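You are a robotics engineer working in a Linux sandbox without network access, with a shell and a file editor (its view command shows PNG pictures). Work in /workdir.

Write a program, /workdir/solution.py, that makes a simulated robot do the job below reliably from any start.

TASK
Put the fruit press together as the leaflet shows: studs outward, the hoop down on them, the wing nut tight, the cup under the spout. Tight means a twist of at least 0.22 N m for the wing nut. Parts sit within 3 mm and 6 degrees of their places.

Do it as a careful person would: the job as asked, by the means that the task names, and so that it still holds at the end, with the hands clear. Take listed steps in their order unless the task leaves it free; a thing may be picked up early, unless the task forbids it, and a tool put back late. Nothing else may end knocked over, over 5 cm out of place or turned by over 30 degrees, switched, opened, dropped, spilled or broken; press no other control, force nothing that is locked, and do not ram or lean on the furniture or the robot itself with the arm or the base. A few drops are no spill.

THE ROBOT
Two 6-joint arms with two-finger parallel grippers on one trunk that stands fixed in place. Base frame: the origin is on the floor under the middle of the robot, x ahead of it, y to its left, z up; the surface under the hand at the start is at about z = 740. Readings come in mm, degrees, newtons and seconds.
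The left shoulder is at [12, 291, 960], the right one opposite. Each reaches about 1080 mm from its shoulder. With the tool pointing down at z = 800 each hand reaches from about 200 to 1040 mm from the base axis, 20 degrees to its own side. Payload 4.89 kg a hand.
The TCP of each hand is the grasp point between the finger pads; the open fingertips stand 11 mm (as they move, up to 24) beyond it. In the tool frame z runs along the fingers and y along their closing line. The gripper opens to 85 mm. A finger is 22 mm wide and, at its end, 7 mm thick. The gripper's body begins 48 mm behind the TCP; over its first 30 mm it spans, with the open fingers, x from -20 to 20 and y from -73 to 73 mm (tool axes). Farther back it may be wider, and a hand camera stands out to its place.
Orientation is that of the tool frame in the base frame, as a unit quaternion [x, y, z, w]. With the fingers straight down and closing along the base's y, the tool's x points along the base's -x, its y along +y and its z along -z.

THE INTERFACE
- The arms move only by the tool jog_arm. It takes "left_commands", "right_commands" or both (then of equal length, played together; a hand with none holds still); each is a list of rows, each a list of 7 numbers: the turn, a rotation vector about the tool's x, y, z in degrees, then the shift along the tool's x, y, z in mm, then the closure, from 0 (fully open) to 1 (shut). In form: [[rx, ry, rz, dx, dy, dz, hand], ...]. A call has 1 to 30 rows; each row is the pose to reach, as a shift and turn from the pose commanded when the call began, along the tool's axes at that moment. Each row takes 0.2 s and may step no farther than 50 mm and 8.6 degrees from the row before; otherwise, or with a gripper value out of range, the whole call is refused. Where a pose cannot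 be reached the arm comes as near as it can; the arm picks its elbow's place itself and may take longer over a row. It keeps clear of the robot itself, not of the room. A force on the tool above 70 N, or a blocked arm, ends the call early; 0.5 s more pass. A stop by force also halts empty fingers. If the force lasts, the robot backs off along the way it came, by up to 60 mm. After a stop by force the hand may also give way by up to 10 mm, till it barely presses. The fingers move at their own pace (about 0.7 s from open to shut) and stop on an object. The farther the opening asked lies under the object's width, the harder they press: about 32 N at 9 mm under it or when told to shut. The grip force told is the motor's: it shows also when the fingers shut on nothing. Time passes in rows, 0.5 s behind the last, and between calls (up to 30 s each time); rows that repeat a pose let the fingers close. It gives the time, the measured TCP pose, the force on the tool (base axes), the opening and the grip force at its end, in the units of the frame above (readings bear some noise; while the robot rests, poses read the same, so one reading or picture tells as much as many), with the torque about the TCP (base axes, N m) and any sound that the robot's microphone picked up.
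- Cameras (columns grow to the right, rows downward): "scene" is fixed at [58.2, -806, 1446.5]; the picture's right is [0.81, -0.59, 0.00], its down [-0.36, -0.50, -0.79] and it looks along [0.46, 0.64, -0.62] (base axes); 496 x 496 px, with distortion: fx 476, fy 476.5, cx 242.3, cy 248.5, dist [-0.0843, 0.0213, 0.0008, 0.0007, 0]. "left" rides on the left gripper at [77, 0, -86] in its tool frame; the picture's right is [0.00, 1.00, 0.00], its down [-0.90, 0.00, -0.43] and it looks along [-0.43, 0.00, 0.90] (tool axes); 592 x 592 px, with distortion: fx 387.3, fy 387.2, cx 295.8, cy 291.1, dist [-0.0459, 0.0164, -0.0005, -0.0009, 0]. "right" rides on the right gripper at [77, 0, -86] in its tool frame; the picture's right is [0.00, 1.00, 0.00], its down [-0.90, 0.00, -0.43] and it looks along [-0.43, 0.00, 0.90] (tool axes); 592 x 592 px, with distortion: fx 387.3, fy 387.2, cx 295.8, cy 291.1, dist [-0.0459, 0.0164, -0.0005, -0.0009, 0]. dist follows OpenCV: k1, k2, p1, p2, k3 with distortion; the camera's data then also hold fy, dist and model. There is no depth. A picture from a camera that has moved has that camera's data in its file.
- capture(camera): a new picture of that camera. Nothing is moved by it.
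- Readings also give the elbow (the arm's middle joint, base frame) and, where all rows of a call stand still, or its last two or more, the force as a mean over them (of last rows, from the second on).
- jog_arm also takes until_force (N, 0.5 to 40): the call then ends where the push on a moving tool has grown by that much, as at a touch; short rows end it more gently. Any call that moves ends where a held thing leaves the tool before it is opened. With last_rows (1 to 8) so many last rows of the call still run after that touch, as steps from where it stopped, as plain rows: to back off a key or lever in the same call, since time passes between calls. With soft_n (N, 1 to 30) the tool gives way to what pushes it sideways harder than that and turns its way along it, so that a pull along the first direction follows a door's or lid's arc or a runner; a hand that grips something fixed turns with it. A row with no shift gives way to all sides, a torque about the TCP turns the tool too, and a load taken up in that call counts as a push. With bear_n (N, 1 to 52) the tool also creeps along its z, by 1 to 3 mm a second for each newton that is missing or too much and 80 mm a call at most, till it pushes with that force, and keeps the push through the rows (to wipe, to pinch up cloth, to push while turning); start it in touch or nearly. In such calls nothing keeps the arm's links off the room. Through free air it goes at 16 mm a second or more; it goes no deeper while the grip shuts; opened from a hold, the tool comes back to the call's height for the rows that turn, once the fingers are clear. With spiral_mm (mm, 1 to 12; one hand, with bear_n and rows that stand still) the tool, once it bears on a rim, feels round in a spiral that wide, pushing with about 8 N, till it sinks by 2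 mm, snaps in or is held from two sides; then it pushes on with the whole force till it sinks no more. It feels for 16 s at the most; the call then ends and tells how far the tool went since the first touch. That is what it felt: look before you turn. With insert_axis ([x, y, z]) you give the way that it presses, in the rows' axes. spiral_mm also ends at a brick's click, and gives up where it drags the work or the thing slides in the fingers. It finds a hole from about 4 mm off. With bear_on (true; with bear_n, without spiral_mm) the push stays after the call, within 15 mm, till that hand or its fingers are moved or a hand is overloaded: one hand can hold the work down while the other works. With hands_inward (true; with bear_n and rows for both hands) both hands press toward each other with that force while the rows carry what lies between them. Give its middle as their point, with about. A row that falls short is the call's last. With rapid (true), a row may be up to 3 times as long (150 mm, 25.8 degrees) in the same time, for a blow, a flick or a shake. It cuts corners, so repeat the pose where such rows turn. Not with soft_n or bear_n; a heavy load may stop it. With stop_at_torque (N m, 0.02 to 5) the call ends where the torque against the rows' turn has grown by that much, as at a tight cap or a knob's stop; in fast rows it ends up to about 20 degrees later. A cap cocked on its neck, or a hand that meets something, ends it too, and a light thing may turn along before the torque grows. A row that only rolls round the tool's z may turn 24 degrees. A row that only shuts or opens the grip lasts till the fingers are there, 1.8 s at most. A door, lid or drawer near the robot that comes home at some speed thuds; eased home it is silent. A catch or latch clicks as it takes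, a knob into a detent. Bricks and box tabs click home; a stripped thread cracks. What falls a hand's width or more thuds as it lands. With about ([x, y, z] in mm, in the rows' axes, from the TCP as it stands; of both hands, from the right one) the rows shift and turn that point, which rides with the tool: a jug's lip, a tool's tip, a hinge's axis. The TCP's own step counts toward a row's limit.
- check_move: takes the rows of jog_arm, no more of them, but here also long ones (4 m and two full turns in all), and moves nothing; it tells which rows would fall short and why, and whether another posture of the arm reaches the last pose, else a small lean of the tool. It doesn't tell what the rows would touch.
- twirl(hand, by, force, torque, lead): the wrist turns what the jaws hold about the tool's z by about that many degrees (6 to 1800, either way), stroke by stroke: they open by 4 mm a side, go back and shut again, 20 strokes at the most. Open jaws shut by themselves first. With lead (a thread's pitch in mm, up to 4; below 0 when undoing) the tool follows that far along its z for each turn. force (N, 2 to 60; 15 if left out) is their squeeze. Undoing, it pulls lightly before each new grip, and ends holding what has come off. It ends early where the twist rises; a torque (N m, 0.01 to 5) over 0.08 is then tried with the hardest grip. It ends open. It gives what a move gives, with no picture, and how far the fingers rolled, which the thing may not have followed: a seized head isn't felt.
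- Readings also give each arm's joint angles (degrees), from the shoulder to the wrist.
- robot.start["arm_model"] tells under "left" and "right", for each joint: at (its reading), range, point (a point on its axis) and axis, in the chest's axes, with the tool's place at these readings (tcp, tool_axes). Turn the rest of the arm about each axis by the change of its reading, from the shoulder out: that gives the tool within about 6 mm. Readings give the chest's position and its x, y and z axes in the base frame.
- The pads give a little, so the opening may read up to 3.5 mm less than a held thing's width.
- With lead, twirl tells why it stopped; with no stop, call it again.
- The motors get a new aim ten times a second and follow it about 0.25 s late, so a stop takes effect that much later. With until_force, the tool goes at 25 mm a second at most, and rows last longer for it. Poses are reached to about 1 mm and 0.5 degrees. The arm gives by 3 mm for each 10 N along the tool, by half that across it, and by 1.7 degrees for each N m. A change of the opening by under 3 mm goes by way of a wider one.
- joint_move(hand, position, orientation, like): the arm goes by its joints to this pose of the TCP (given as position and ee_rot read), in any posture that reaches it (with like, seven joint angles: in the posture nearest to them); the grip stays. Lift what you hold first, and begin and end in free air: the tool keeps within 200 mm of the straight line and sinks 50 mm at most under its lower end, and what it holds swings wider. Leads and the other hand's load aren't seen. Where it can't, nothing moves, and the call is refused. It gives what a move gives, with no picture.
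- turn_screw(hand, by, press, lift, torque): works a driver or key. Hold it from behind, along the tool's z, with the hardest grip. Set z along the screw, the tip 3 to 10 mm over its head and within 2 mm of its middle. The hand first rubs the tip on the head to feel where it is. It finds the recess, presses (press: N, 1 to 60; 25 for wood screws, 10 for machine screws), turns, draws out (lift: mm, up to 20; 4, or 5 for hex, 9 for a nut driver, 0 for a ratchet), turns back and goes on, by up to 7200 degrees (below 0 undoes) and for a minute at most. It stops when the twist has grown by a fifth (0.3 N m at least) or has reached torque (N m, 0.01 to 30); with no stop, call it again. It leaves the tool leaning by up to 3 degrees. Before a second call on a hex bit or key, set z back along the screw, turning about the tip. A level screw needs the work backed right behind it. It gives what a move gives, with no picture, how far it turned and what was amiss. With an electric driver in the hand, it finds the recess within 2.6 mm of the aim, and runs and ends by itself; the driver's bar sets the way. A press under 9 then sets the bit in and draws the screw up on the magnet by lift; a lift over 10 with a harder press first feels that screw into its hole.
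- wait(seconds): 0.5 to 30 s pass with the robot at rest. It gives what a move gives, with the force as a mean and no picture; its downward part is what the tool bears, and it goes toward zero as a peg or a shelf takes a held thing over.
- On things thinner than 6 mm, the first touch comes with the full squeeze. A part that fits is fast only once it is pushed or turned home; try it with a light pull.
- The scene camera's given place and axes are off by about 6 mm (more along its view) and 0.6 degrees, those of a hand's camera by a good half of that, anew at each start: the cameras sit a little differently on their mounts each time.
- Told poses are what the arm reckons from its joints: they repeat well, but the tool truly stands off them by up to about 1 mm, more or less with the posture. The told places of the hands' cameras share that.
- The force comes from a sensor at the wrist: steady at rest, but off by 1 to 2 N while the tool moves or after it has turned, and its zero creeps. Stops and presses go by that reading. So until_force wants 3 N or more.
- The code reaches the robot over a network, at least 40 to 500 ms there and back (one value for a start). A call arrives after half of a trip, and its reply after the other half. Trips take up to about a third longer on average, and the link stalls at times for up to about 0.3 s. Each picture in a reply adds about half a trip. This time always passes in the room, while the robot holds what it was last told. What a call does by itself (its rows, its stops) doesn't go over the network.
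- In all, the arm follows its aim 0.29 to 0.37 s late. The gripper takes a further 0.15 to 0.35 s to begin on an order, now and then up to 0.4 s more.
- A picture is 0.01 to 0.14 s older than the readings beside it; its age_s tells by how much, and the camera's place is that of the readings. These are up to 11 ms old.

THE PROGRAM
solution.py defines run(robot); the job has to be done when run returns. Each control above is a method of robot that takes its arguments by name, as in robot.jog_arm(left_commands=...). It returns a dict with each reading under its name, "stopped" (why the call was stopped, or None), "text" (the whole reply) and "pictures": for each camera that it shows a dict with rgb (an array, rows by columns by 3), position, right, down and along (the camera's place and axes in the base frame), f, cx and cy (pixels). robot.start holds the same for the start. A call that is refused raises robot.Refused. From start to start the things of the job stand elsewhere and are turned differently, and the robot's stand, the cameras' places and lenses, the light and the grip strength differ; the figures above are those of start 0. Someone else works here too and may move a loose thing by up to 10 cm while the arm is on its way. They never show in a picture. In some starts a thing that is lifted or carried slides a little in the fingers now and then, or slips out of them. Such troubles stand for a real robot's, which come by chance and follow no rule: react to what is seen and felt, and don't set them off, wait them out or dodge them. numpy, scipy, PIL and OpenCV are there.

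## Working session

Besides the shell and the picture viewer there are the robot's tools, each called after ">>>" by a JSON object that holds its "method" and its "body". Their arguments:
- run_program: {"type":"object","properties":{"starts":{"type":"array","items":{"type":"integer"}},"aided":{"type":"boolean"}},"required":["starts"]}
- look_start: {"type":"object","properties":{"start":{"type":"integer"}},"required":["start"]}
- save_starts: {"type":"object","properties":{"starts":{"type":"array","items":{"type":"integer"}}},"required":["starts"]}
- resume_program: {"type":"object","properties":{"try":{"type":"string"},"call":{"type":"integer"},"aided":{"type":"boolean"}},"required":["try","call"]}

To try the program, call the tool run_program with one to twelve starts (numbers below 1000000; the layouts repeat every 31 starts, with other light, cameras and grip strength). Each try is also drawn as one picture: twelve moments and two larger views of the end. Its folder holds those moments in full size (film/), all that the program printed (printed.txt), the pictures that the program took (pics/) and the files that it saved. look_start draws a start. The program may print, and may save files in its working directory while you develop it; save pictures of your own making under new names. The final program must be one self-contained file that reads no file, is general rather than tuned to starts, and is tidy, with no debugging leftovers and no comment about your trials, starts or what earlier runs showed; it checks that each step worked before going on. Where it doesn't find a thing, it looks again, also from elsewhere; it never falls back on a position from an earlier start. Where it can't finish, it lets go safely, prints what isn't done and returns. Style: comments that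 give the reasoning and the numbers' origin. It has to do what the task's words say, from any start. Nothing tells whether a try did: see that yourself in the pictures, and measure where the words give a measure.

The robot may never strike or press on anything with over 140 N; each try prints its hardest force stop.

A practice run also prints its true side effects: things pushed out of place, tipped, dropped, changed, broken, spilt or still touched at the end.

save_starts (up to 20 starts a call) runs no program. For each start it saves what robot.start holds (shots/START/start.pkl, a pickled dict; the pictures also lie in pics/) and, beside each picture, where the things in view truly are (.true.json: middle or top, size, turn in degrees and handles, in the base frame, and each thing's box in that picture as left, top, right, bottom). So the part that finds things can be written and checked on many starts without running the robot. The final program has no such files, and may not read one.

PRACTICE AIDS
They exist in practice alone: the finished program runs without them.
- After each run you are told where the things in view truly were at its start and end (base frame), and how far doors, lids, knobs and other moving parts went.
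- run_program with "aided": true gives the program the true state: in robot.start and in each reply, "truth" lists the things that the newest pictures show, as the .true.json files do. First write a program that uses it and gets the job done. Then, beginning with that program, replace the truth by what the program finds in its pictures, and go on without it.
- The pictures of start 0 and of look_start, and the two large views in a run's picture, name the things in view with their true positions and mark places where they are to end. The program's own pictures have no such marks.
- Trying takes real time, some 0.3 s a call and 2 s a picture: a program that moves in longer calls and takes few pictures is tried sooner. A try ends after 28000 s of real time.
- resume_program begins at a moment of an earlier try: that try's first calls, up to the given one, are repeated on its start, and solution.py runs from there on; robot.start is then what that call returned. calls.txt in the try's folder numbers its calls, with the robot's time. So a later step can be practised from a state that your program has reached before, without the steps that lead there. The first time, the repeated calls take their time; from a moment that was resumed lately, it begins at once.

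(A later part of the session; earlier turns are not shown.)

>>> {"method": "run_program", "body": {"starts": [0,1,2,3,10,12,13,16,19,24,26,27], "aided": true}}

```text
start 0: the program ran to its end; ended at 65 s after 39 calls; force stops 0; side effects: none; picture: runs/009_start0/film.png
truly, at the start (base frame, mm): press base middle [593.0, -76.0, 825.0], turned -87.0 degrees; basket stave middle [357.0, 451.0, 789.0], turned -99.0 degrees; basket stave middle [471.0, 326.0, 789.0], turned 106.0 degrees; basket stave middle [505.0, 118.0, 789.0], turned -107.0 degrees; basket stave middle [610.0, 137.0, 789.0], turned 114.0 degrees; basket stave middle [369.0, 95.0, 789.0], turned 117.0 degrees; basket stave middle [412.0, 271.0, 799.0], turned 82.0 degrees; basket stave middle [418.0, 476.0, 789.0], turned -116.0 degrees; basket stave middle [550.0, 458.0, 789.0], turned 70.0 degrees; basket stave middle [558.0, 143.0, 789.0], turned 87.0 degrees; basket stave middle [492.0, 382.0, 789.0], turned 85.0 degrees; iron hoop middle [614.0, 289.0, 748.0], turned -91.0 degrees; half round board middle [356.0, -401.0, 754.0], turned 35.0 degrees; notched block middle [790.0, -361.0, 757.0], turned 26.0 degrees; plain block middle [609.0, -321.0, 757.0], turned -130.0 degrees; half round board middle [499.0, -365.0, 754.0], turned -86.0 degrees
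truly, at the end (base frame, mm): press base middle [593.0, -76.0, 825.0], turned -87.0 degrees; basket stave middle [357.0, 451.0, 789.0], turned -99.0 degrees; basket stave middle [471.0, 326.0, 789.0], turned 106.0 degrees; basket stave middle [505.0, 118.0, 789.0], turned -107.0 degrees; basket stave middle [610.0, 137.0, 789.0], turned 114.0 degrees; basket stave middle [369.0, 95.0, 789.0], turned 117.0 degrees; basket stave middle [412.0, 271.0, 799.0], turned 82.0 degrees; basket stave middle [418.0, 476.0, 789.0], turned -116.0 degrees; basket stave middle [550.0, 458.0, 789.0], turned 70.0 degrees; basket stave middle [558.0, 143.0, 789.0], turned 87.0 degrees; basket stave middle [492.0, 382.0, 789.0], turned 85.0 degrees; iron hoop middle [614.0, 289.0, 748.0], turned -91.0 degrees; half round board middle [356.0, -401.0, 754.0], turned 35.0 degrees; notched block middle [790.0, -361.0, 757.0], turned 26.0 degrees; plain block middle [609.0, -321.0, 757.0], turned -130.0 degrees; half round board middle [499.0, -365.0, 754.0], turned -86.0 degrees
REAL 1797977072.3536718 81.42175531387329

start 1: the program ran to its end; ended at 61 s after 39 calls; force stops 0; side effects: none; picture: runs/009_start1/film.png
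truly, at the start (base frame, mm): press base middle [765.0, -31.0, 825.0], turned -91.0 degrees; basket stave middle [530.0, 322.0, 789.0], turned 127.0 degrees; basket stave middle [716.0, 400.0, 789.0], turned 106.0 degrees; basket stave middle [541.0, 111.0, 789.0], turned -33.0 degrees; basket stave middle [610.0, 310.0, 800.0], turned -180.0 degrees; basket stave middle [615.0, 366.0, 799.0], turned 122.0 degrees; basket stave middle [614.0, 464.0, 789.0], turned 173.0 degrees; basket stave middle [557.0, 451.0, 789.0], turned 176.0 degrees; basket stave middle [541.0, 237.0, 789.0], turned 169.0 degrees; basket stave middle [601.0, 104.0, 789.0], turned 164.0 degrees; basket stave middle [635.0, 165.0, 799.0], turned -90.0 degrees; iron hoop middle [851.0, 338.0, 748.0], turned 88.0 degrees; half round board middle [579.0, -357.0, 754.0], turned -87.0 degrees; notched block middle [835.0, -275.0, 757.0], turned 22.0 degrees; plain block middle [637.0, -563.0, 757.0], turned 144.0 degrees; half round board middle [698.0, -317.0, 754.0], turned -124.0 degrees
truly, at the end (base frame, mm): press base middle [765.0, -31.0, 825.0], turned -91.0 degrees; basket stave middle [530.0, 322.0, 789.0], turned 127.0 degrees; basket stave middle [716.0, 400.0, 789.0], turned 106.0 degrees; basket stave middle [541.0, 111.0, 789.0], turned -33.0 degrees; basket stave middle [610.0, 310.0, 800.0], turned -180.0 degrees; basket stave middle [615.0, 366.0, 799.0], turned 122.0 degrees; basket stave middle [614.0, 464.0, 789.0], turned 173.0 degrees; basket stave middle [557.0, 451.0, 789.0], turned 176.0 degrees; basket stave middle [541.0, 237.0, 789.0], turned 169.0 degrees; basket stave middle [601.0, 104.0, 789.0], turned 164.0 degrees; basket stave middle [635.0, 165.0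, 799.0], turned -90.0 degrees; iron hoop middle [851.0, 338.0, 748.0], turned 88.0 degrees; half round board middle [579.0, -357.0, 754.0], turned -87.0 degrees; notched block middle [835.0, -275.0, 757.0], turned 22.0 degrees; plain block middle [637.0, -563.0, 757.0], turned 144.0 degrees; half round board middle [698.0, -317.0, 754.0], turned -124.0 degrees
REAL 1797977107.8510082 88.29038071632385

start 2: the program ran to its end; ended at 60 s after 39 calls; force stops 0; side effects: none; picture: runs/009_start2/film.png
truly, at the start (base frame, mm): press base middle [613.0, -26.0, 825.0], turned -94.0 degrees; basket stave middle [437.0, 459.0, 789.0], turned -7.0 degrees; basket stave middle [498.0, 331.0, 789.0], turned -46.0 degrees; basket stave middle [320.0, 223.0, 789.0], turned 87.0 degrees; basket stave middle [564.0, 430.0, 789.0], turned 18.0 degrees; basket stave middle [369.0, -162.0, 789.0], turned -8.0 degrees; basket stave middle [509.0, 441.0, 789.0], turned -98.0 degrees; basket stave middle [464.0, 418.0, 789.0], turned 155.0 degrees; basket stave middle [340.0, 167.0, 789.0], turned -162.0 degrees; basket stave middle [515.0, 238.0, 789.0], turned 129.0 degrees; basket stave middle [513.0, 190.0, 789.0], turned 151.0 degrees; iron hoop middle [645.0, 261.0, 748.0], turned -176.0 degrees; half round board middle [388.0, -380.0, 754.0], turned -90.0 degrees; notched block middle [689.0, -261.0, 757.0], turned -135.0 degrees; plain block middle [612.0, -409.0, 757.0], turned 100.0 degrees; half round board middle [479.0, -480.0, 754.0], turned 78.0 degrees
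truly, at the end (base frame, mm): press base middle [613.0, -26.0, 825.0], turned -94.0 degrees; basket stave middle [437.0, 459.0, 789.0], turned -7.0 degrees; basket stave middle [498.0, 331.0, 789.0], turned -46.0 degrees; basket stave middle [320.0, 223.0, 789.0], turned 87.0 degrees; basket stave middle [564.0, 430.0, 789.0], turned 18.0 degrees; basket stave middle [369.0, -162.0, 789.0], turned -8.0 degrees; basket stave middle [509.0, 441.0, 789.0], turned -98.0 degrees; basket stave middle [464.0, 418.0, 789.0], turned 155.0 degrees; basket stave middle [340.0, 167.0, 789.0], turned -162.0 degrees; basket stave middle [515.0, 238.0, 789.0], turned 129.0 degrees; basket stave middle [513.0, 190.0, 789.0], turned 151.0 degrees; iron hoop middle [645.0, 261.0, 748.0], turned -176.0 degrees; half round board middle [388.0, -380.0, 754.0], turned -90.0 degrees; notched block middle [689.0, -261.0, 757.0], turned -135.0 degrees; plain block middle [612.0, -409.0, 757.0], turned 100.0 degrees; half round board middle [479.0, -480.0, 754.0], turned 78.0 degrees
REAL 1797977114.4881802 82.44221067428589

start 3: the program ran to its end; ended at 60 s after 39 calls; force stops 0; side effects: none; picture: runs/009_start3/film.png
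truly, at the start (base frame, mm): press base middle [794.0, -71.0, 825.0], turned -92.0 degrees; basket stave middle [728.0, 203.0, 789.0], turned -73.0 degrees; basket stave middle [560.0, 97.0, 789.0], turned -10.0 degrees; basket stave middle [611.0, 371.0, 799.0], turned 78.0 degrees; basket stave middle [795.0, 410.0, 789.0], turned -140.0 degrees; basket stave middle [754.0, 464.0, 789.0], turned 34.0 degrees; basket stave middle [656.0, 450.0, 789.0], turned 90.0 degrees; basket stave middle [711.0, 140.0, 789.0], turned 56.0 degrees; basket stave middle [587.0, 451.0, 789.0], turned -92.0 degrees; basket stave middle [537.0, 209.0, 789.0], turned -136.0 degrees; basket stave middle [704.0, 377.0, 789.0], turned -41.0 degrees; iron hoop middle [864.0, 254.0, 748.0], turned 170.0 degrees; half round board middle [569.0, -384.0, 754.0], turned 91.0 degrees; notched block middle [825.0, -289.0, 757.0], turned -122.0 degrees; plain block middle [812.0, -386.0, 757.0], turned -124.0 degrees; half round board middle [676.0, -487.0, 754.0], turned 68.0 degrees
truly, at the end (base frame, mm): press base middle [794.0, -71.0, 825.0], turned -92.0 degrees; basket stave middle [728.0, 203.0, 789.0], turned -73.0 degrees; basket stave middle [560.0, 97.0, 789.0], turned -10.0 degrees; basket stave middle [611.0, 371.0, 799.0], turned 78.0 degrees; basket stave middle [795.0, 410.0, 789.0], turned -140.0 degrees; basket stave middle [754.0, 464.0, 789.0], turned 34.0 degrees; basket stave middle [656.0, 450.0, 789.0], turned 90.0 degrees; basket stave middle [711.0, 140.0, 789.0], turned 56.0 degrees; basket stave middle [587.0, 451.0, 789.0], turned -92.0 degrees; basket stave middle [537.0, 209.0, 789.0], turned -136.0 degrees; basket stave middle [704.0, 377.0, 789.0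], turned -41.0 degrees; iron hoop middle [864.0, 254.0, 748.0], turned 170.0 degrees; half round board middle [569.0, -384.0, 754.0], turned 91.0 degrees; notched block middle [825.0, -289.0, 757.0], turned -122.0 degrees; plain block middle [812.0, -386.0, 757.0], turned -124.0 degrees; half round board middle [676.0, -487.0, 754.0], turned 68.0 degrees
REAL 1797977069.2326663 79.27902746200562

start 10: the program ran to its end; ended at 66 s after 39 calls; force stops 0; side effects: none; picture: runs/009_start10/film.png
truly, at the start (base frame, mm): press base middle [593.0, 35.0, 825.0], turned -94.0 degrees; basket stave middle [514.0, 562.0, 789.0], turned 156.0 degrees; basket stave middle [333.0, 281.0, 789.0], turned -161.0 degrees; basket stave middle [521.0, 327.0, 756.0], turned 91.0 degrees; basket stave middle [520.0, 230.0, 789.0], turned 32.0 degrees; basket stave middle [397.0, 73.0, 789.0], turned 98.0 degrees; basket stave middle [353.0, 425.0, 789.0], turned 92.0 degrees; basket stave middle [629.0, 542.0, 789.0], turned -129.0 degrees; basket stave middle [474.0, 293.0, 789.0], turned -84.0 degrees; basket stave middle [429.0, 556.0, 789.0], turned 128.0 degrees; basket stave middle [606.0, 229.0, 789.0], turned -155.0 degrees; iron hoop middle [609.0, 368.0, 748.0], turned -97.0 degrees; half round board middle [363.0, -218.0, 754.0], turned 52.0 degrees; notched block middle [564.0, -206.0, 757.0], turned 170.0 degrees; plain block middle [583.0, -422.0, 757.0], turned -79.0 degrees; half round board middle [486.0, -264.0, 754.0], turned -92.0 degrees
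truly, at the end (base frame, mm): press base middle [593.0, 35.0, 825.0], turned -94.0 degrees; basket stave middle [514.0, 562.0, 789.0], turned 156.0 degrees; basket stave middle [333.0, 281.0, 789.0], turned -161.0 degrees; basket stave middle [521.0, 327.0, 756.0], turned 91.0 degrees; basket stave middle [520.0, 230.0, 789.0], turned 32.0 degrees; basket stave middle [397.0, 73.0, 789.0], turned 98.0 degrees; basket stave middle [353.0, 425.0, 789.0], turned 92.0 degrees; basket stave middle [629.0, 542.0, 789.0], turned -129.0 degrees; basket stave middle [474.0, 293.0, 789.0], turned -84.0 degrees; basket stave middle [429.0, 556.0, 789.0], turned 128.0 degrees; basket stave middle [606.0, 229.0, 789.0], turned -155.0 degrees; iron hoop middle [609.0, 368.0, 748.0], turned -97.0 degrees; half round board middle [363.0, -218.0, 754.0], turned 52.0 degrees; notched block middle [564.0, -206.0, 757.0], turned 170.0 degrees; plain block middle [583.0, -422.0, 757.0], turned -79.0 degrees; half round board middle [486.0, -264.0, 754.0], turned -92.0 degrees
REAL 1797977073.510839 89.58125710487366

start 12: the program ran to its end; ended at 63 s after 39 calls; force stops 0; side effects: none; picture: runs/009_start12/film.png
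truly, at the start (base frame, mm): press base middle [569.0, 198.0, 825.0], turned -93.0 degrees; basket stave middle [383.0, 343.0, 789.0], turned -73.0 degrees; basket stave middle [450.0, 572.0, 789.0], turned 17.0 degrees; basket stave middle [413.0, 715.0, 789.0], turned 21.0 degrees; basket stave middle [294.0, 202.0, 789.0], turned -9.0 degrees; basket stave middle [636.0, 405.0, 789.0], turned -74.0 degrees; basket stave middle [282.0, 532.0, 789.0], turned 43.0 degrees; basket stave middle [295.0, 733.0, 789.0], turned -19.0 degrees; basket stave middle [477.0, 458.0, 747.0], turned 106.0 degrees; basket stave middle [369.0, 632.0, 799.0], turned 59.0 degrees; basket stave middle [553.0, 428.0, 789.0], turned 168.0 degrees; iron hoop middle [593.0, 614.0, 748.0], turned 76.0 degrees; half round board middle [333.0, -108.0, 754.0], turned -101.0 degrees; notched block middle [476.0, -34.0, 757.0], turned -100.0 degrees; plain block middle [633.0, -63.0, 757.0], turned -165.0 degrees; half round board middle [439.0, -162.0, 754.0], turned -87.0 degrees
truly, at the end (base frame, mm): press base middle [569.0, 198.0, 825.0], turned -93.0 degrees; basket stave middle [383.0, 343.0, 789.0], turned -73.0 degrees; basket stave middle [450.0, 572.0, 789.0], turned 17.0 degrees; basket stave middle [413.0, 715.0, 789.0], turned 21.0 degrees; basket stave middle [294.0, 202.0, 789.0], turned -9.0 degrees; basket stave middle [636.0, 405.0, 789.0], turned -74.0 degrees; basket stave middle [282.0, 532.0, 789.0], turned 43.0 degrees; basket stave middle [295.0, 733.0, 789.0], turned -19.0 degrees; basket stave middle [477.0, 458.0, 747.0], turned 106.0 degrees; basket stave middle [369.0, 632.0, 799.0], turned 59.0 degrees; basket stave middle [553.0, 428.0, 789.0],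 turned 168.0 degrees; iron hoop middle [593.0, 614.0, 748.0], turned 76.0 degrees; half round board middle [333.0, -108.0, 754.0], turned -101.0 degrees; notched block middle [476.0, -34.0, 757.0], turned -100.0 degrees; plain block middle [633.0, -63.0, 757.0], turned -165.0 degrees; half round board middle [439.0, -162.0, 754.0], turned -87.0 degrees
REAL 1797977158.5503101 74.85960006713867

start 13: the program ran to its end; ended at 64 s after 39 calls; force stops 0; side effects: none; picture: runs/009_start13/film.png
truly, at the start (base frame, mm): press base middle [730.0, 89.0, 825.0], turned -90.0 degrees; basket stave middle [762.0, 285.0, 789.0], turned 168.0 degrees; basket stave middle [676.0, 597.0, 789.0], turned -39.0 degrees; basket stave middle [477.0, 471.0, 789.0], turned -51.0 degrees; basket stave middle [649.0, 342.0, 789.0], turned -41.0 degrees; basket stave middle [481.0, 352.0, 789.0], turned 42.0 degrees; basket stave middle [674.0, 510.0, 747.0], turned -163.0 degrees; basket stave middle [685.0, 444.0, 748.0], turned -77.0 degrees; basket stave middle [632.0, 545.0, 789.0], turned 94.0 degrees; basket stave middle [503.0, 118.0, 789.0], turned -53.0 degrees; basket stave middle [569.0, 90.0, 789.0], turned -2.0 degrees; iron hoop middle [859.0, 448.0, 748.0], turned 118.0 degrees; half round board middle [505.0, -231.0, 754.0], turned 110.0 degrees; notched block middle [679.0, -362.0, 757.0], turned -91.0 degrees; plain block middle [830.0, -132.0, 757.0], turned 69.0 degrees; half round board middle [652.0, -168.0, 754.0], turned 23.0 degrees
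truly, at the end (base frame, mm): press base middle [730.0, 89.0, 825.0], turned -90.0 degrees; basket stave middle [762.0, 285.0, 789.0], turned 168.0 degrees; basket stave middle [676.0, 597.0, 789.0], turned -39.0 degrees; basket stave middle [477.0, 471.0, 789.0], turned -51.0 degrees; basket stave middle [649.0, 342.0, 789.0], turned -41.0 degrees; basket stave middle [481.0, 352.0, 789.0], turned 42.0 degrees; basket stave middle [674.0, 510.0, 747.0], turned -163.0 degrees; basket stave middle [685.0, 444.0, 748.0], turned -77.0 degrees; basket stave middle [632.0, 545.0, 789.0], turned 94.0 degrees; basket stave middle [503.0, 118.0, 789.0], turned -53.0 degrees; basket stave middle [569.0, 90.0, 789.0], turned -2.0 degrees; iron hoop middle [859.0, 448.0, 748.0], turned 118.0 degrees; half round board middle [505.0, -231.0, 754.0], turned 110.0 degrees; notched block middle [679.0, -362.0, 757.0], turned -91.0 degrees; plain block middle [830.0, -132.0, 757.0], turned 69.0 degrees; half round board middle [652.0, -168.0, 754.0], turned 23.0 degrees
REAL 1797977162.9311697 80.39313197135925

start 16: the program ran to its end; ended at 60 s after 39 calls; force stops 0; side effects: none; picture: runs/009_start16/film.png
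truly, at the start (base frame, mm): press base middle [861.0, 155.0, 825.0], turned -89.0 degrees; basket stave middle [814.0, 500.0, 789.0], turned -133.0 degrees; basket stave middle [711.0, 679.0, 789.0], turned -161.0 degrees; basket stave middle [816.0, 646.0, 789.0], turned -123.0 degrees; basket stave middle [681.0, 194.0, 789.0], turned 76.0 degrees; basket stave middle [821.0, 554.0, 789.0], turned 3.0 degrees; basket stave middle [645.0, 628.0, 789.0], turned -135.0 degrees; basket stave middle [632.0, 471.0, 789.0], turned 17.0 degrees; basket stave middle [635.0, 389.0, 789.0], turned -140.0 degrees; basket stave middle [926.0, 385.0, 789.0], turned -31.0 degrees; basket stave middle [712.0, 476.0, 799.0], turned -110.0 degrees; iron hoop middle [992.0, 537.0, 748.0], turned -10.0 degrees; half round board middle [711.0, -276.0, 754.0], turned 175.0 degrees; notched block middle [999.0, -129.0, 757.0], turned -152.0 degrees; plain block middle [800.0, -50.0, 757.0], turned -112.0 degrees; half round board middle [1009.0, -304.0, 754.0], turned -4.0 degrees
truly, at the end (base frame, mm): press base middle [861.0, 155.0, 825.0], turned -89.0 degrees; basket stave middle [814.0, 500.0, 789.0], turned -133.0 degrees; basket stave middle [711.0, 679.0, 789.0], turned -161.0 degrees; basket stave middle [816.0, 646.0, 789.0], turned -123.0 degrees; basket stave middle [681.0, 194.0, 789.0], turned 76.0 degrees; basket stave middle [821.0, 554.0, 789.0], turned 3.0 degrees; basket stave middle [645.0, 628.0, 789.0], turned -135.0 degrees; basket stave middle [632.0, 471.0, 789.0], turned 17.0 degrees; basket stave middle [635.0, 389.0, 789.0], turned -140.0 degrees; basket stave middle [926.0, 385.0, 789.0], turned -31.0 degrees; basket stave middle [712.0, 476.0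, 799.0], turned -110.0 degrees; iron hoop middle [992.0, 537.0, 748.0], turned -10.0 degrees; half round board middle [711.0, -276.0, 754.0], turned 175.0 degrees; notched block middle [999.0, -129.0, 757.0], turned -152.0 degrees; plain block middle [800.0, -50.0, 757.0], turned -112.0 degrees; half round board middle [1009.0, -304.0, 754.0], turned -4.0 degrees
REAL 1797977115.8021278 81.58172464370728

start 19: the program ran to its end; ended at 60 s after 39 calls; force stops 0; side effects: none; picture: runs/009_start19/film.png
truly, at the start (base frame, mm): press base middle [736.0, 147.0, 825.0], turned -88.0 degrees; basket stave middle [481.0, 413.0, 789.0], turned 28.0 degrees; basket stave middle [790.0, 356.0, 789.0], turned 16.0 degrees; basket stave middle [647.0, 640.0, 789.0], turned -130.0 degrees; basket stave middle [494.0, 513.0, 789.0], turned -62.0 degrees; basket stave middle [574.0, 637.0, 789.0], turned 76.0 degrees; basket stave middle [734.0, 377.0, 789.0], turned -75.0 degrees; basket stave middle [659.0, 361.0, 789.0], turned 148.0 degrees; basket stave middle [558.0, 364.0, 766.0], turned 0.0 degrees; basket stave middle [612.0, 711.0, 789.0], turned 166.0 degrees; basket stave middle [482.0, 172.0, 789.0], turned -26.0 degrees; iron hoop middle [814.0, 576.0, 748.0], turned 162.0 degrees; half round board middle [519.0, -154.0, 754.0], turned -81.0 degrees; notched block middle [666.0, -63.0, 757.0], turned 96.0 degrees; plain block middle [832.0, -147.0, 757.0], turned -99.0 degrees; half round board middle [630.0, -183.0, 754.0], turned -81.0 degrees
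truly, at the end (base frame, mm): press base middle [736.0, 147.0, 825.0], turned -88.0 degrees; basket stave middle [481.0, 413.0, 789.0], turned 28.0 degrees; basket stave middle [790.0, 356.0, 789.0], turned 16.0 degrees; basket stave middle [647.0, 640.0, 789.0], turned -130.0 degrees; basket stave middle [494.0, 513.0, 789.0], turned -62.0 degrees; basket stave middle [574.0, 637.0, 789.0], turned 76.0 degrees; basket stave middle [734.0, 377.0, 789.0], turned -75.0 degrees; basket stave middle [659.0, 361.0, 789.0], turned 148.0 degrees; basket stave middle [558.0, 364.0, 766.0], turned 0.0 degrees; basket stave middle [612.0, 711.0, 789.0], turned 166.0 degrees; basket stave middle [482.0, 172.0, 789.0], turned -26.0 degrees; iron hoop middle [814.0, 576.0, 748.0], turned 162.0 degrees; half round board middle [519.0, -154.0, 754.0], turned -81.0 degrees; notched block middle [666.0, -63.0, 757.0], turned 96.0 degrees; plain block middle [832.0, -147.0, 757.0], turned -99.0 degrees; half round board middle [630.0, -183.0, 754.0], turned -81.0 degrees
REAL 1797977168.8473911 74.69057536125183

start 24: the program ran to its end; ended at 63 s after 39 calls; force stops 0; side effects: none; picture: runs/009_start24/film.png
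truly, at the start (base frame, mm): press base middle [720.0, 194.0, 825.0], turned -90.0 degrees; basket stave middle [514.0, 684.0, 789.0], turned 85.0 degrees; basket stave middle [631.0, 656.0, 756.0], turned 105.0 degrees; basket stave middle [558.0, 517.0, 799.0], turned -140.0 degrees; basket stave middle [611.0, 387.0, 789.0], turned -127.0 degrees; basket stave middle [674.0, 744.0, 789.0], turned -98.0 degrees; basket stave middle [701.0, 644.0, 789.0], turned -105.0 degrees; basket stave middle [637.0, 578.0, 789.0], turned -90.0 degrees; basket stave middle [753.0, 374.0, 789.0], turned -3.0 degrees; basket stave middle [488.0, 554.0, 789.0], turned -105.0 degrees; basket stave middle [477.0, 447.0, 789.0], turned -72.0 degrees; iron hoop middle [794.0, 511.0, 748.0], turned -94.0 degrees; half round board middle [527.0, -258.0, 754.0], turned 112.0 degrees; notched block middle [651.0, -44.0, 757.0], turned -109.0 degrees; plain block middle [852.0, -133.0, 757.0], turned -34.0 degrees; half round board middle [638.0, -177.0, 754.0], turned -86.0 degrees
truly, at the end (base frame, mm): press base middle [720.0, 194.0, 825.0], turned -90.0 degrees; basket stave middle [514.0, 684.0, 789.0], turned 85.0 degrees; basket stave middle [631.0, 656.0, 756.0], turned 105.0 degrees; basket stave middle [558.0, 517.0, 799.0], turned -140.0 degrees; basket stave middle [611.0, 387.0, 789.0], turned -127.0 degrees; basket stave middle [674.0, 744.0, 789.0], turned -98.0 degrees; basket stave middle [701.0, 644.0, 789.0], turned -105.0 degrees; basket stave middle [637.0, 578.0, 789.0], turned -90.0 degrees; basket stave middle [753.0, 374.0, 789.0], turned -3.0 degrees; basket stave middle [488.0, 554.0, 789.0], turned -105.0 degrees; basket stave middle [477.0, 447.0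, 789.0], turned -72.0 degrees; iron hoop middle [794.0, 511.0, 748.0], turned -94.0 degrees; half round board middle [527.0, -258.0, 754.0], turned 112.0 degrees; notched block middle [651.0, -44.0, 757.0], turned -109.0 degrees; plain block middle [852.0, -133.0, 757.0], turned -34.0 degrees; half round board middle [638.0, -177.0, 754.0], turned -86.0 degrees
REAL 1797977074.2177877 79.70522379875183

start 26: the program ran to its end; ended at 60 s after 39 calls; force stops 0; side effects: none; picture: runs/009_start26/film.png
truly, at the start (base frame, mm): press base middle [470.0, 44.0, 825.0], turned -90.0 degrees; basket stave middle [264.0, 513.0, 789.0], turned 19.0 degrees; basket stave middle [456.0, 528.0, 789.0], turned 2.0 degrees; basket stave middle [316.0, 531.0, 789.0], turned 55.0 degrees; basket stave middle [374.0, 292.0, 789.0], turned 93.0 degrees; basket stave middle [443.0, 230.0, 789.0], turned 9.0 degrees; basket stave middle [498.0, 492.0, 789.0], turned 169.0 degrees; basket stave middle [405.0, 566.0, 789.0], turned -13.0 degrees; basket stave middle [526.0, 238.0, 789.0], turned 175.0 degrees; basket stave middle [247.0, 211.0, 789.0], turned -1.0 degrees; basket stave middle [315.0, 166.0, 752.0], turned 5.0 degrees; iron hoop middle [495.0, 365.0, 748.0], turned -90.0 degrees; half round board middle [319.0, -157.0, 754.0], turned 179.0 degrees; notched block middle [471.0, -174.0, 757.0], turned 76.0 degrees; plain block middle [600.0, -224.0, 757.0], turned -80.0 degrees; half round board middle [409.0, -400.0, 754.0], turned 162.0 degrees
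truly, at the end (base frame, mm): press base middle [470.0, 44.0, 825.0], turned -90.0 degrees; basket stave middle [264.0, 513.0, 789.0], turned 19.0 degrees; basket stave middle [456.0, 528.0, 789.0], turned 2.0 degrees; basket stave middle [316.0, 531.0, 789.0], turned 55.0 degrees; basket stave middle [374.0, 292.0, 789.0], turned 93.0 degrees; basket stave middle [443.0, 230.0, 789.0], turned 9.0 degrees; basket stave middle [498.0, 492.0, 789.0], turned 169.0 degrees; basket stave middle [405.0, 566.0, 789.0], turned -13.0 degrees; basket stave middle [526.0, 238.0, 789.0], turned 175.0 degrees; basket stave middle [247.0, 211.0, 789.0], turned -1.0 degrees; basket stave middle [315.0, 166.0, 752.0], turned 5.0 degrees; iron hoop middle [495.0, 365.0, 748.0], turned -90.0 degrees; half round board middle [319.0, -157.0, 754.0], turned 179.0 degrees; notched block middle [471.0, -174.0, 757.0], turned 76.0 degrees; plain block middle [600.0, -224.0, 757.0], turned -80.0 degrees; half round board middle [409.0, -400.0, 754.0], turned 162.0 degrees
REAL 1797977111.036596 84.81667065620422

start 27: the program ran to its end; ended at 62 s after 39 calls; force stops 0; side effects: none; picture: runs/009_start27/film.png
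truly, at the start (base frame, mm): press base middle [751.0, 164.0, 825.0], turned -90.0 degrees; basket stave middle [492.0, 400.0, 789.0], turned 127.0 degrees; basket stave middle [681.0, 645.0, 789.0], turned 50.0 degrees; basket stave middle [481.0, 470.0, 789.0], turned 29.0 degrees; basket stave middle [527.0, 661.0, 789.0], turned -50.0 degrees; basket stave middle [814.0, 353.0, 789.0], turned 3.0 degrees; basket stave middle [651.0, 521.0, 789.0], turned -178.0 degrees; basket stave middle [751.0, 359.0, 789.0], turned -180.0 degrees; basket stave middle [644.0, 461.0, 789.0], turned -109.0 degrees; basket stave middle [608.0, 289.0, 747.0], turned 12.0 degrees; basket stave middle [528.0, 88.0, 789.0], turned -77.0 degrees; iron hoop middle [797.0, 484.0, 748.0], turned 7.0 degrees; half round board middle [534.0, -154.0, 754.0], turned 80.0 degrees; notched block middle [770.0, -96.0, 757.0], turned -105.0 degrees; plain block middle [752.0, -169.0, 757.0], turned -91.0 degrees; half round board middle [642.0, -151.0, 754.0], turned -96.0 degrees
truly, at the end (base frame, mm): press base middle [751.0, 164.0, 825.0], turned -90.0 degrees; basket stave middle [492.0, 400.0, 789.0], turned 127.0 degrees; basket stave middle [681.0, 645.0, 789.0], turned 50.0 degrees; basket stave middle [481.0, 470.0, 789.0], turned 29.0 degrees; basket stave middle [527.0, 661.0, 789.0], turned -50.0 degrees; basket stave middle [814.0, 353.0, 789.0], turned 3.0 degrees; basket stave middle [651.0, 521.0, 789.0], turned -178.0 degrees; basket stave middle [751.0, 359.0, 789.0], turned -180.0 degrees; basket stave middle [644.0, 461.0, 789.0], turned -109.0 degrees; basket stave middle [608.0, 289.0, 747.0], turned 12.0 degrees; basket stave middle [528.0, 88.0, 789.0],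 turned -77.0 degrees; iron hoop middle [797.0, 484.0, 748.0], turned 7.0 degrees; half round board middle [534.0, -154.0, 754.0], turned 80.0 degrees; notched block middle [770.0, -96.0, 757.0], turned -105.0 degrees; plain block middle [752.0, -169.0, 757.0], turned -91.0 degrees; half round board middle [642.0, -151.0, 754.0], turned -96.0 degrees
REAL 1797977159.9419346 78.347163438797
```

```bash
cd /workdir; cat runs/009*/printed.txt | cut -c1-200
```

```text
REAL 1797977072.3536718 81.42175531387329
REAL 1797977107.8510082 88.29038071632385
REAL 1797977073.510839 89.58125710487366
REAL 1797977158.5503101 74.85960006713867
REAL 1797977162.9311697 80.39313197135925
REAL 1797977115.8021278 81.58172464370728
REAL 1797977168.8473911 74.69057536125183
REAL 1797977114.4881802 82.44221067428589
REAL 1797977074.2177877 79.70522379875183
REAL 1797977111.036596 84.81667065620422
REAL 1797977159.9419346 78.347163438797
REAL 1797977069.2326663 79.27902746200562
```

```bash
cd /workdir && ls . src dev && cat src/a_geom.py
```

```text
.:
dev
pics
runs
shots
solution.py
src
start0
tmp

dev:
arm0.py
basic.py
e1.py
e2.py
e3.py
e4.py
meas.py
mont.py

src:
a_geom.py
c_view.py
import itertools

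import cv2
import numpy as np
from scipy import ndimage
from scipy.spatial.transform import Rotation

# Lengths are in mm, angles in degrees; a pose is a 4 x 4 matrix in the base frame.
TABLE = 740.0  # height of the table, from the robot's description
X, Y, Z = np.eye(3)
HANDS = ("left", "right")


class Trouble(Exception):
    """A step did not work out; the caller looks again and retries."""


# --------------------------------------------------------------------------
# Poses
# --------------------------------------------------------------------------

def shift(x=0.0, y=0.0, z=0.0):
    pose = np.eye(4)
    pose[:3, 3] = x, y, z
    return pose


def turn(axis, degrees=1.0):
    """Rotation by the vector axis * degrees."""
    pose = np.eye(4)
    pose[:3, :3] = cv2.Rodrigues(np.radians(np.asarray(axis, float) * degrees))[0]
    return pose


def inverse(pose):
    out = np.eye(4)
    out[:3, :3] = pose[:3, :3].T
    out[:3, 3] = -pose[:3, :3].T @ pose[:3, 3]
    return out


def apply(pose, points):
    return np.asarray(points) @ pose[:3, :3].T + pose[:3, 3]


def unit(v):
    return v / np.maximum(np.linalg.norm(v, axis=-1, keepdims=True), 1e-9)


def norm(v):
    return np.linalg.norm(v, axis=-1)


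def wrap(degrees, period=360.0):
    return (degrees + period / 2) % period - period / 2


def heading(v):
    return np.degrees(np.arctan2(v[1], v[0]))


def angle(a, b):
    return np.degrees(np.arccos(np.clip(unit(a) @ unit(b), -1, 1)))


def rotvec(pose):
    return Rotation.from_matrix(pose[:3, :3]).as_rotvec(degrees=True)


def gap(a, b):
    """Distance and angle between two poses."""
    cosine = (np.trace(a[:3, :3].T @ b[:3, :3]) - 1) / 2
    return norm(a[:3, 3] - b[:3, 3]), np.degrees(np.arccos(np.clip(cosine, -1, 1)))


def swing(a, b):
    """The shortest rotation that takes direction a to direction b."""
    return turn(unit(np.cross(a, b)), angle(a, b))


def twist(step):
    """Small motion from six numbers: shift, then rotation vector."""
    return shift(*step[:3]) @ turn(step[3:])


def untwist(pose):
    return np.r_[pose[:3, 3], rotvec(pose)]


def about(point, rotation):
    return shift(*point) @ rotation @ shift(*-np.asarray(point))


# --------------------------------------------------------------------------
# Shapes
# --------------------------------------------------------------------------

def circle(radius, sides=32, start=0.0, end=360.0):
    whole = end - start == 360.0
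    a = np.radians(np.linspace(start, end, sides + (not whole), endpoint=not whole))
    return radius * np.c_[np.cos(a), np.sin(a)]


def rectangle(x0, x1, y0, y1):
    return np.array([[x0, y0], [x1, y0], [x1, y1], [x0, y1]], float)


def spread(length, spacing):
    """Evenly spread fractions of a length, about `spacing` apart."""
    n = max(1, int(length / spacing + 0.77))
    return (np.arange(n)[:, None] + 0.5) / n


class Shape:
    """A rigid thing built of prisms, in three forms.

    Edge samples are matched to pictures, skin samples give its colour and
    its clearance from other things, and convex solids tell what it hides
    and what would run into it.
    """

    def __init__(self, spacing=4.0):
        self.spacing = spacing
        self._edges, self._skin, self._solids = [], [], []

    def _edge(self, a, b, side_a, side_b, smooth=False):
        for t in spread(norm(b - a), self.spacing):
            self._edges.append(np.r_[a + t * (b - a), unit(b - a), side_a, side_b, smooth])

    def prism(self, outline, z0, z1, frame=np.eye(4), top=None, edges=True, solid=True):
        """Extrude an anticlockwise outline; a clockwise one draws a hole."""
        top = outline if top is None else top
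        low = apply(frame, np.c_[outline, np.full(len(outline), z0)])
        high = apply(frame, np.c_[top, np.full(len(top), z1)])
        low_next, high_next = np.roll(low, -1, 0), np.roll(high, -1, 0)
        up = frame[:3, 2]
        sides = unit(np.cross(low_next - low, high - low))
        for i, side in enumerate(sides):
            if edges:
                self._edge(high[i], high_next[i], up, side)
                self._edge(low[i], low_next[i], -up, side)
                # The facets of a round wall show an edge only at its outline.
                self._edge(low[i], high[i], sides[i - 1], side, sides[i - 1] @ side > 0.85)
            if solid:
                for t in spread(norm(low_next[i] - low[i]), 2 * self.spacing):
                    a, b = low[i] + t * (low_next[i] - low[i]), high[i] + t * (high_next[i] - high[i])
                    self._skin += [np.r_[p, side] for p in a + spread(z1 - z0, 2 * self.spacing) * (b - a)]
        if solid:
            normals = np.vstack([sides, up, -up])
            offsets = np.sum(normals * np.vstack([low, high[0], low[0]]), 1)
            corners = np.vstack([low, high])
            centre = (corners.min(0) + corners.max(0)) / 2
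            self._solids.append((np.c_[normals, -offsets], np.r_[centre, norm(corners - centre).max()], corners))
            for face, z, normal in ((top, z1, up), (outline, z0, -up)):
                corner, size = np.min(face, 0), np.ptp(face, axis=0)
                xs, ys = (corner[k] + size[k] * spread(size[k], 2 * self.spacing)[:, 0] for k in (0, 1))
                grid = apply(frame, [(x, y, z) for x in xs for y in ys])
                inside = np.all(grid @ sides.T < offsets[:-2] - 0.5, 1)
                self._skin += [np.r_[p, normal] for p in grid[inside]]
        return self

    def box(self, x0, x1, y0, y1, z0, z1, frame=np.eye(4), **options):
        return self.prism(rectangle(x0, x1, y0, y1), z0, z1, frame, **options)

    def wall(self, outer, inner, z0, z1, frame=np.eye(4), flare=1.0):
        """A closed wall between two outlines with as many corners each."""
        self.prism(outer, z0, z1, frame, outer * flare, solid=False)
        self.prism(inner[::-1], z0, z1, frame, inner[::-1] * flare, solid=False)
        for i in range(len(outer)):
            piece = np.array([outer[i - 1], outer[i], inner[i], inner[i - 1]])
            self.prism(piece, z0, z1, frame, piece * flare, edges=False)
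        return self

    def finish(self):
        self.planes = [planes for planes, _, _ in self._solids]
        self.balls = np.array([ball for _, ball, _ in self._solids])
        self.corners = np.vstack([corners for _, _, corners in self._solids])
        self.centre = (self.corners.min(0) + self.corners.max(0)) / 2
        self.radius = norm(self.corners - self.centre).max()
        edges = np.array(self._edges).reshape(-1, 13)
        self.points, self.tangents = edges[:, 0:3], edges[:, 3:6]
        self.side_a, self.side_b, self.smooth = edges[:, 6:9], edges[:, 9:12], edges[:, 12] > 0
        skin = np.array(self._skin)
        skin = skin[self.distance(skin[:, :3] + 0.5 * skin[:, 3:], 1.0) > 0]
        self.skin, self.skin_normals = skin[:, :3], skin[:, 3:]
        cloud = np.vstack([self.corners, self.points[~self.smooth], self.skin])
        self.cloud = cloud[np.unique(np.round(cloud / self.spacing), axis=0, return_index=True)[1]]
        return self

    def distance(self, points, limit):
        """How far points are from the shape (never too much), up to `limit`."""
        out = np.full(len(points), float(limit))
        close = np.flatnonzero(norm(points - self.centre) < self.radius + limit)
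        if len(close):
            points = points[close]
            near = norm(points[:, None] - self.balls[:, :3]) < self.balls[:, 3] + limit
            for k in np.flatnonzero(near.any(0)):
                planes, which = self.planes[k], close[near[:, k]]
                outside = (points[near[:, k]] @ planes[:, :3].T + planes[:, 3]).max(1)
                out[which] = np.minimum(out[which], outside)
        return out

    def hides(self, eye, points, grow):
        """Which points the shape, grown by `grow`, hides from the eye."""
        hidden = np.zeros(len(points), bool)
        rays = points - eye
        to_balls = self.balls[:, :3] - eye
        miss = norm(to_balls) ** 2 - (unit(rays) @ to_balls.T) ** 2
        near = miss < (self.balls[:, 3] + 2 * abs(grow)) ** 2
        for k in np.flatnonzero(near.any(0)):
            which = np.flatnonzero(near[:, k] & ~hidden)
            planes = self.planes[k]
            rate = rays[which] @ planes[:, :3].T + 1e-9
            cross = -(planes[:, :3] @ eye + planes[:, 3] - grow) / rate
            enter = np.where(rate < 0, cross, 0).max(1)
            leave = np.where(rate > 0, cross, 1).min(1)
            hidden[which] = enter < leave
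        return hidden

    def facing(self, eye):
        """Edge samples that face the eye, and which of them are outline."""
        look = unit(eye - self.points)
        a, b = np.sum(look * self.side_a, 1), np.sum(look * self.side_b, 1)
        outline = (a > 0) != (b > 0)
        # A crease beside a face seen edge-on merges with the outline next to it.
        crease = (np.minimum(a, b) > 0.12) & ~self.smooth
        return outline | crease, outline
```

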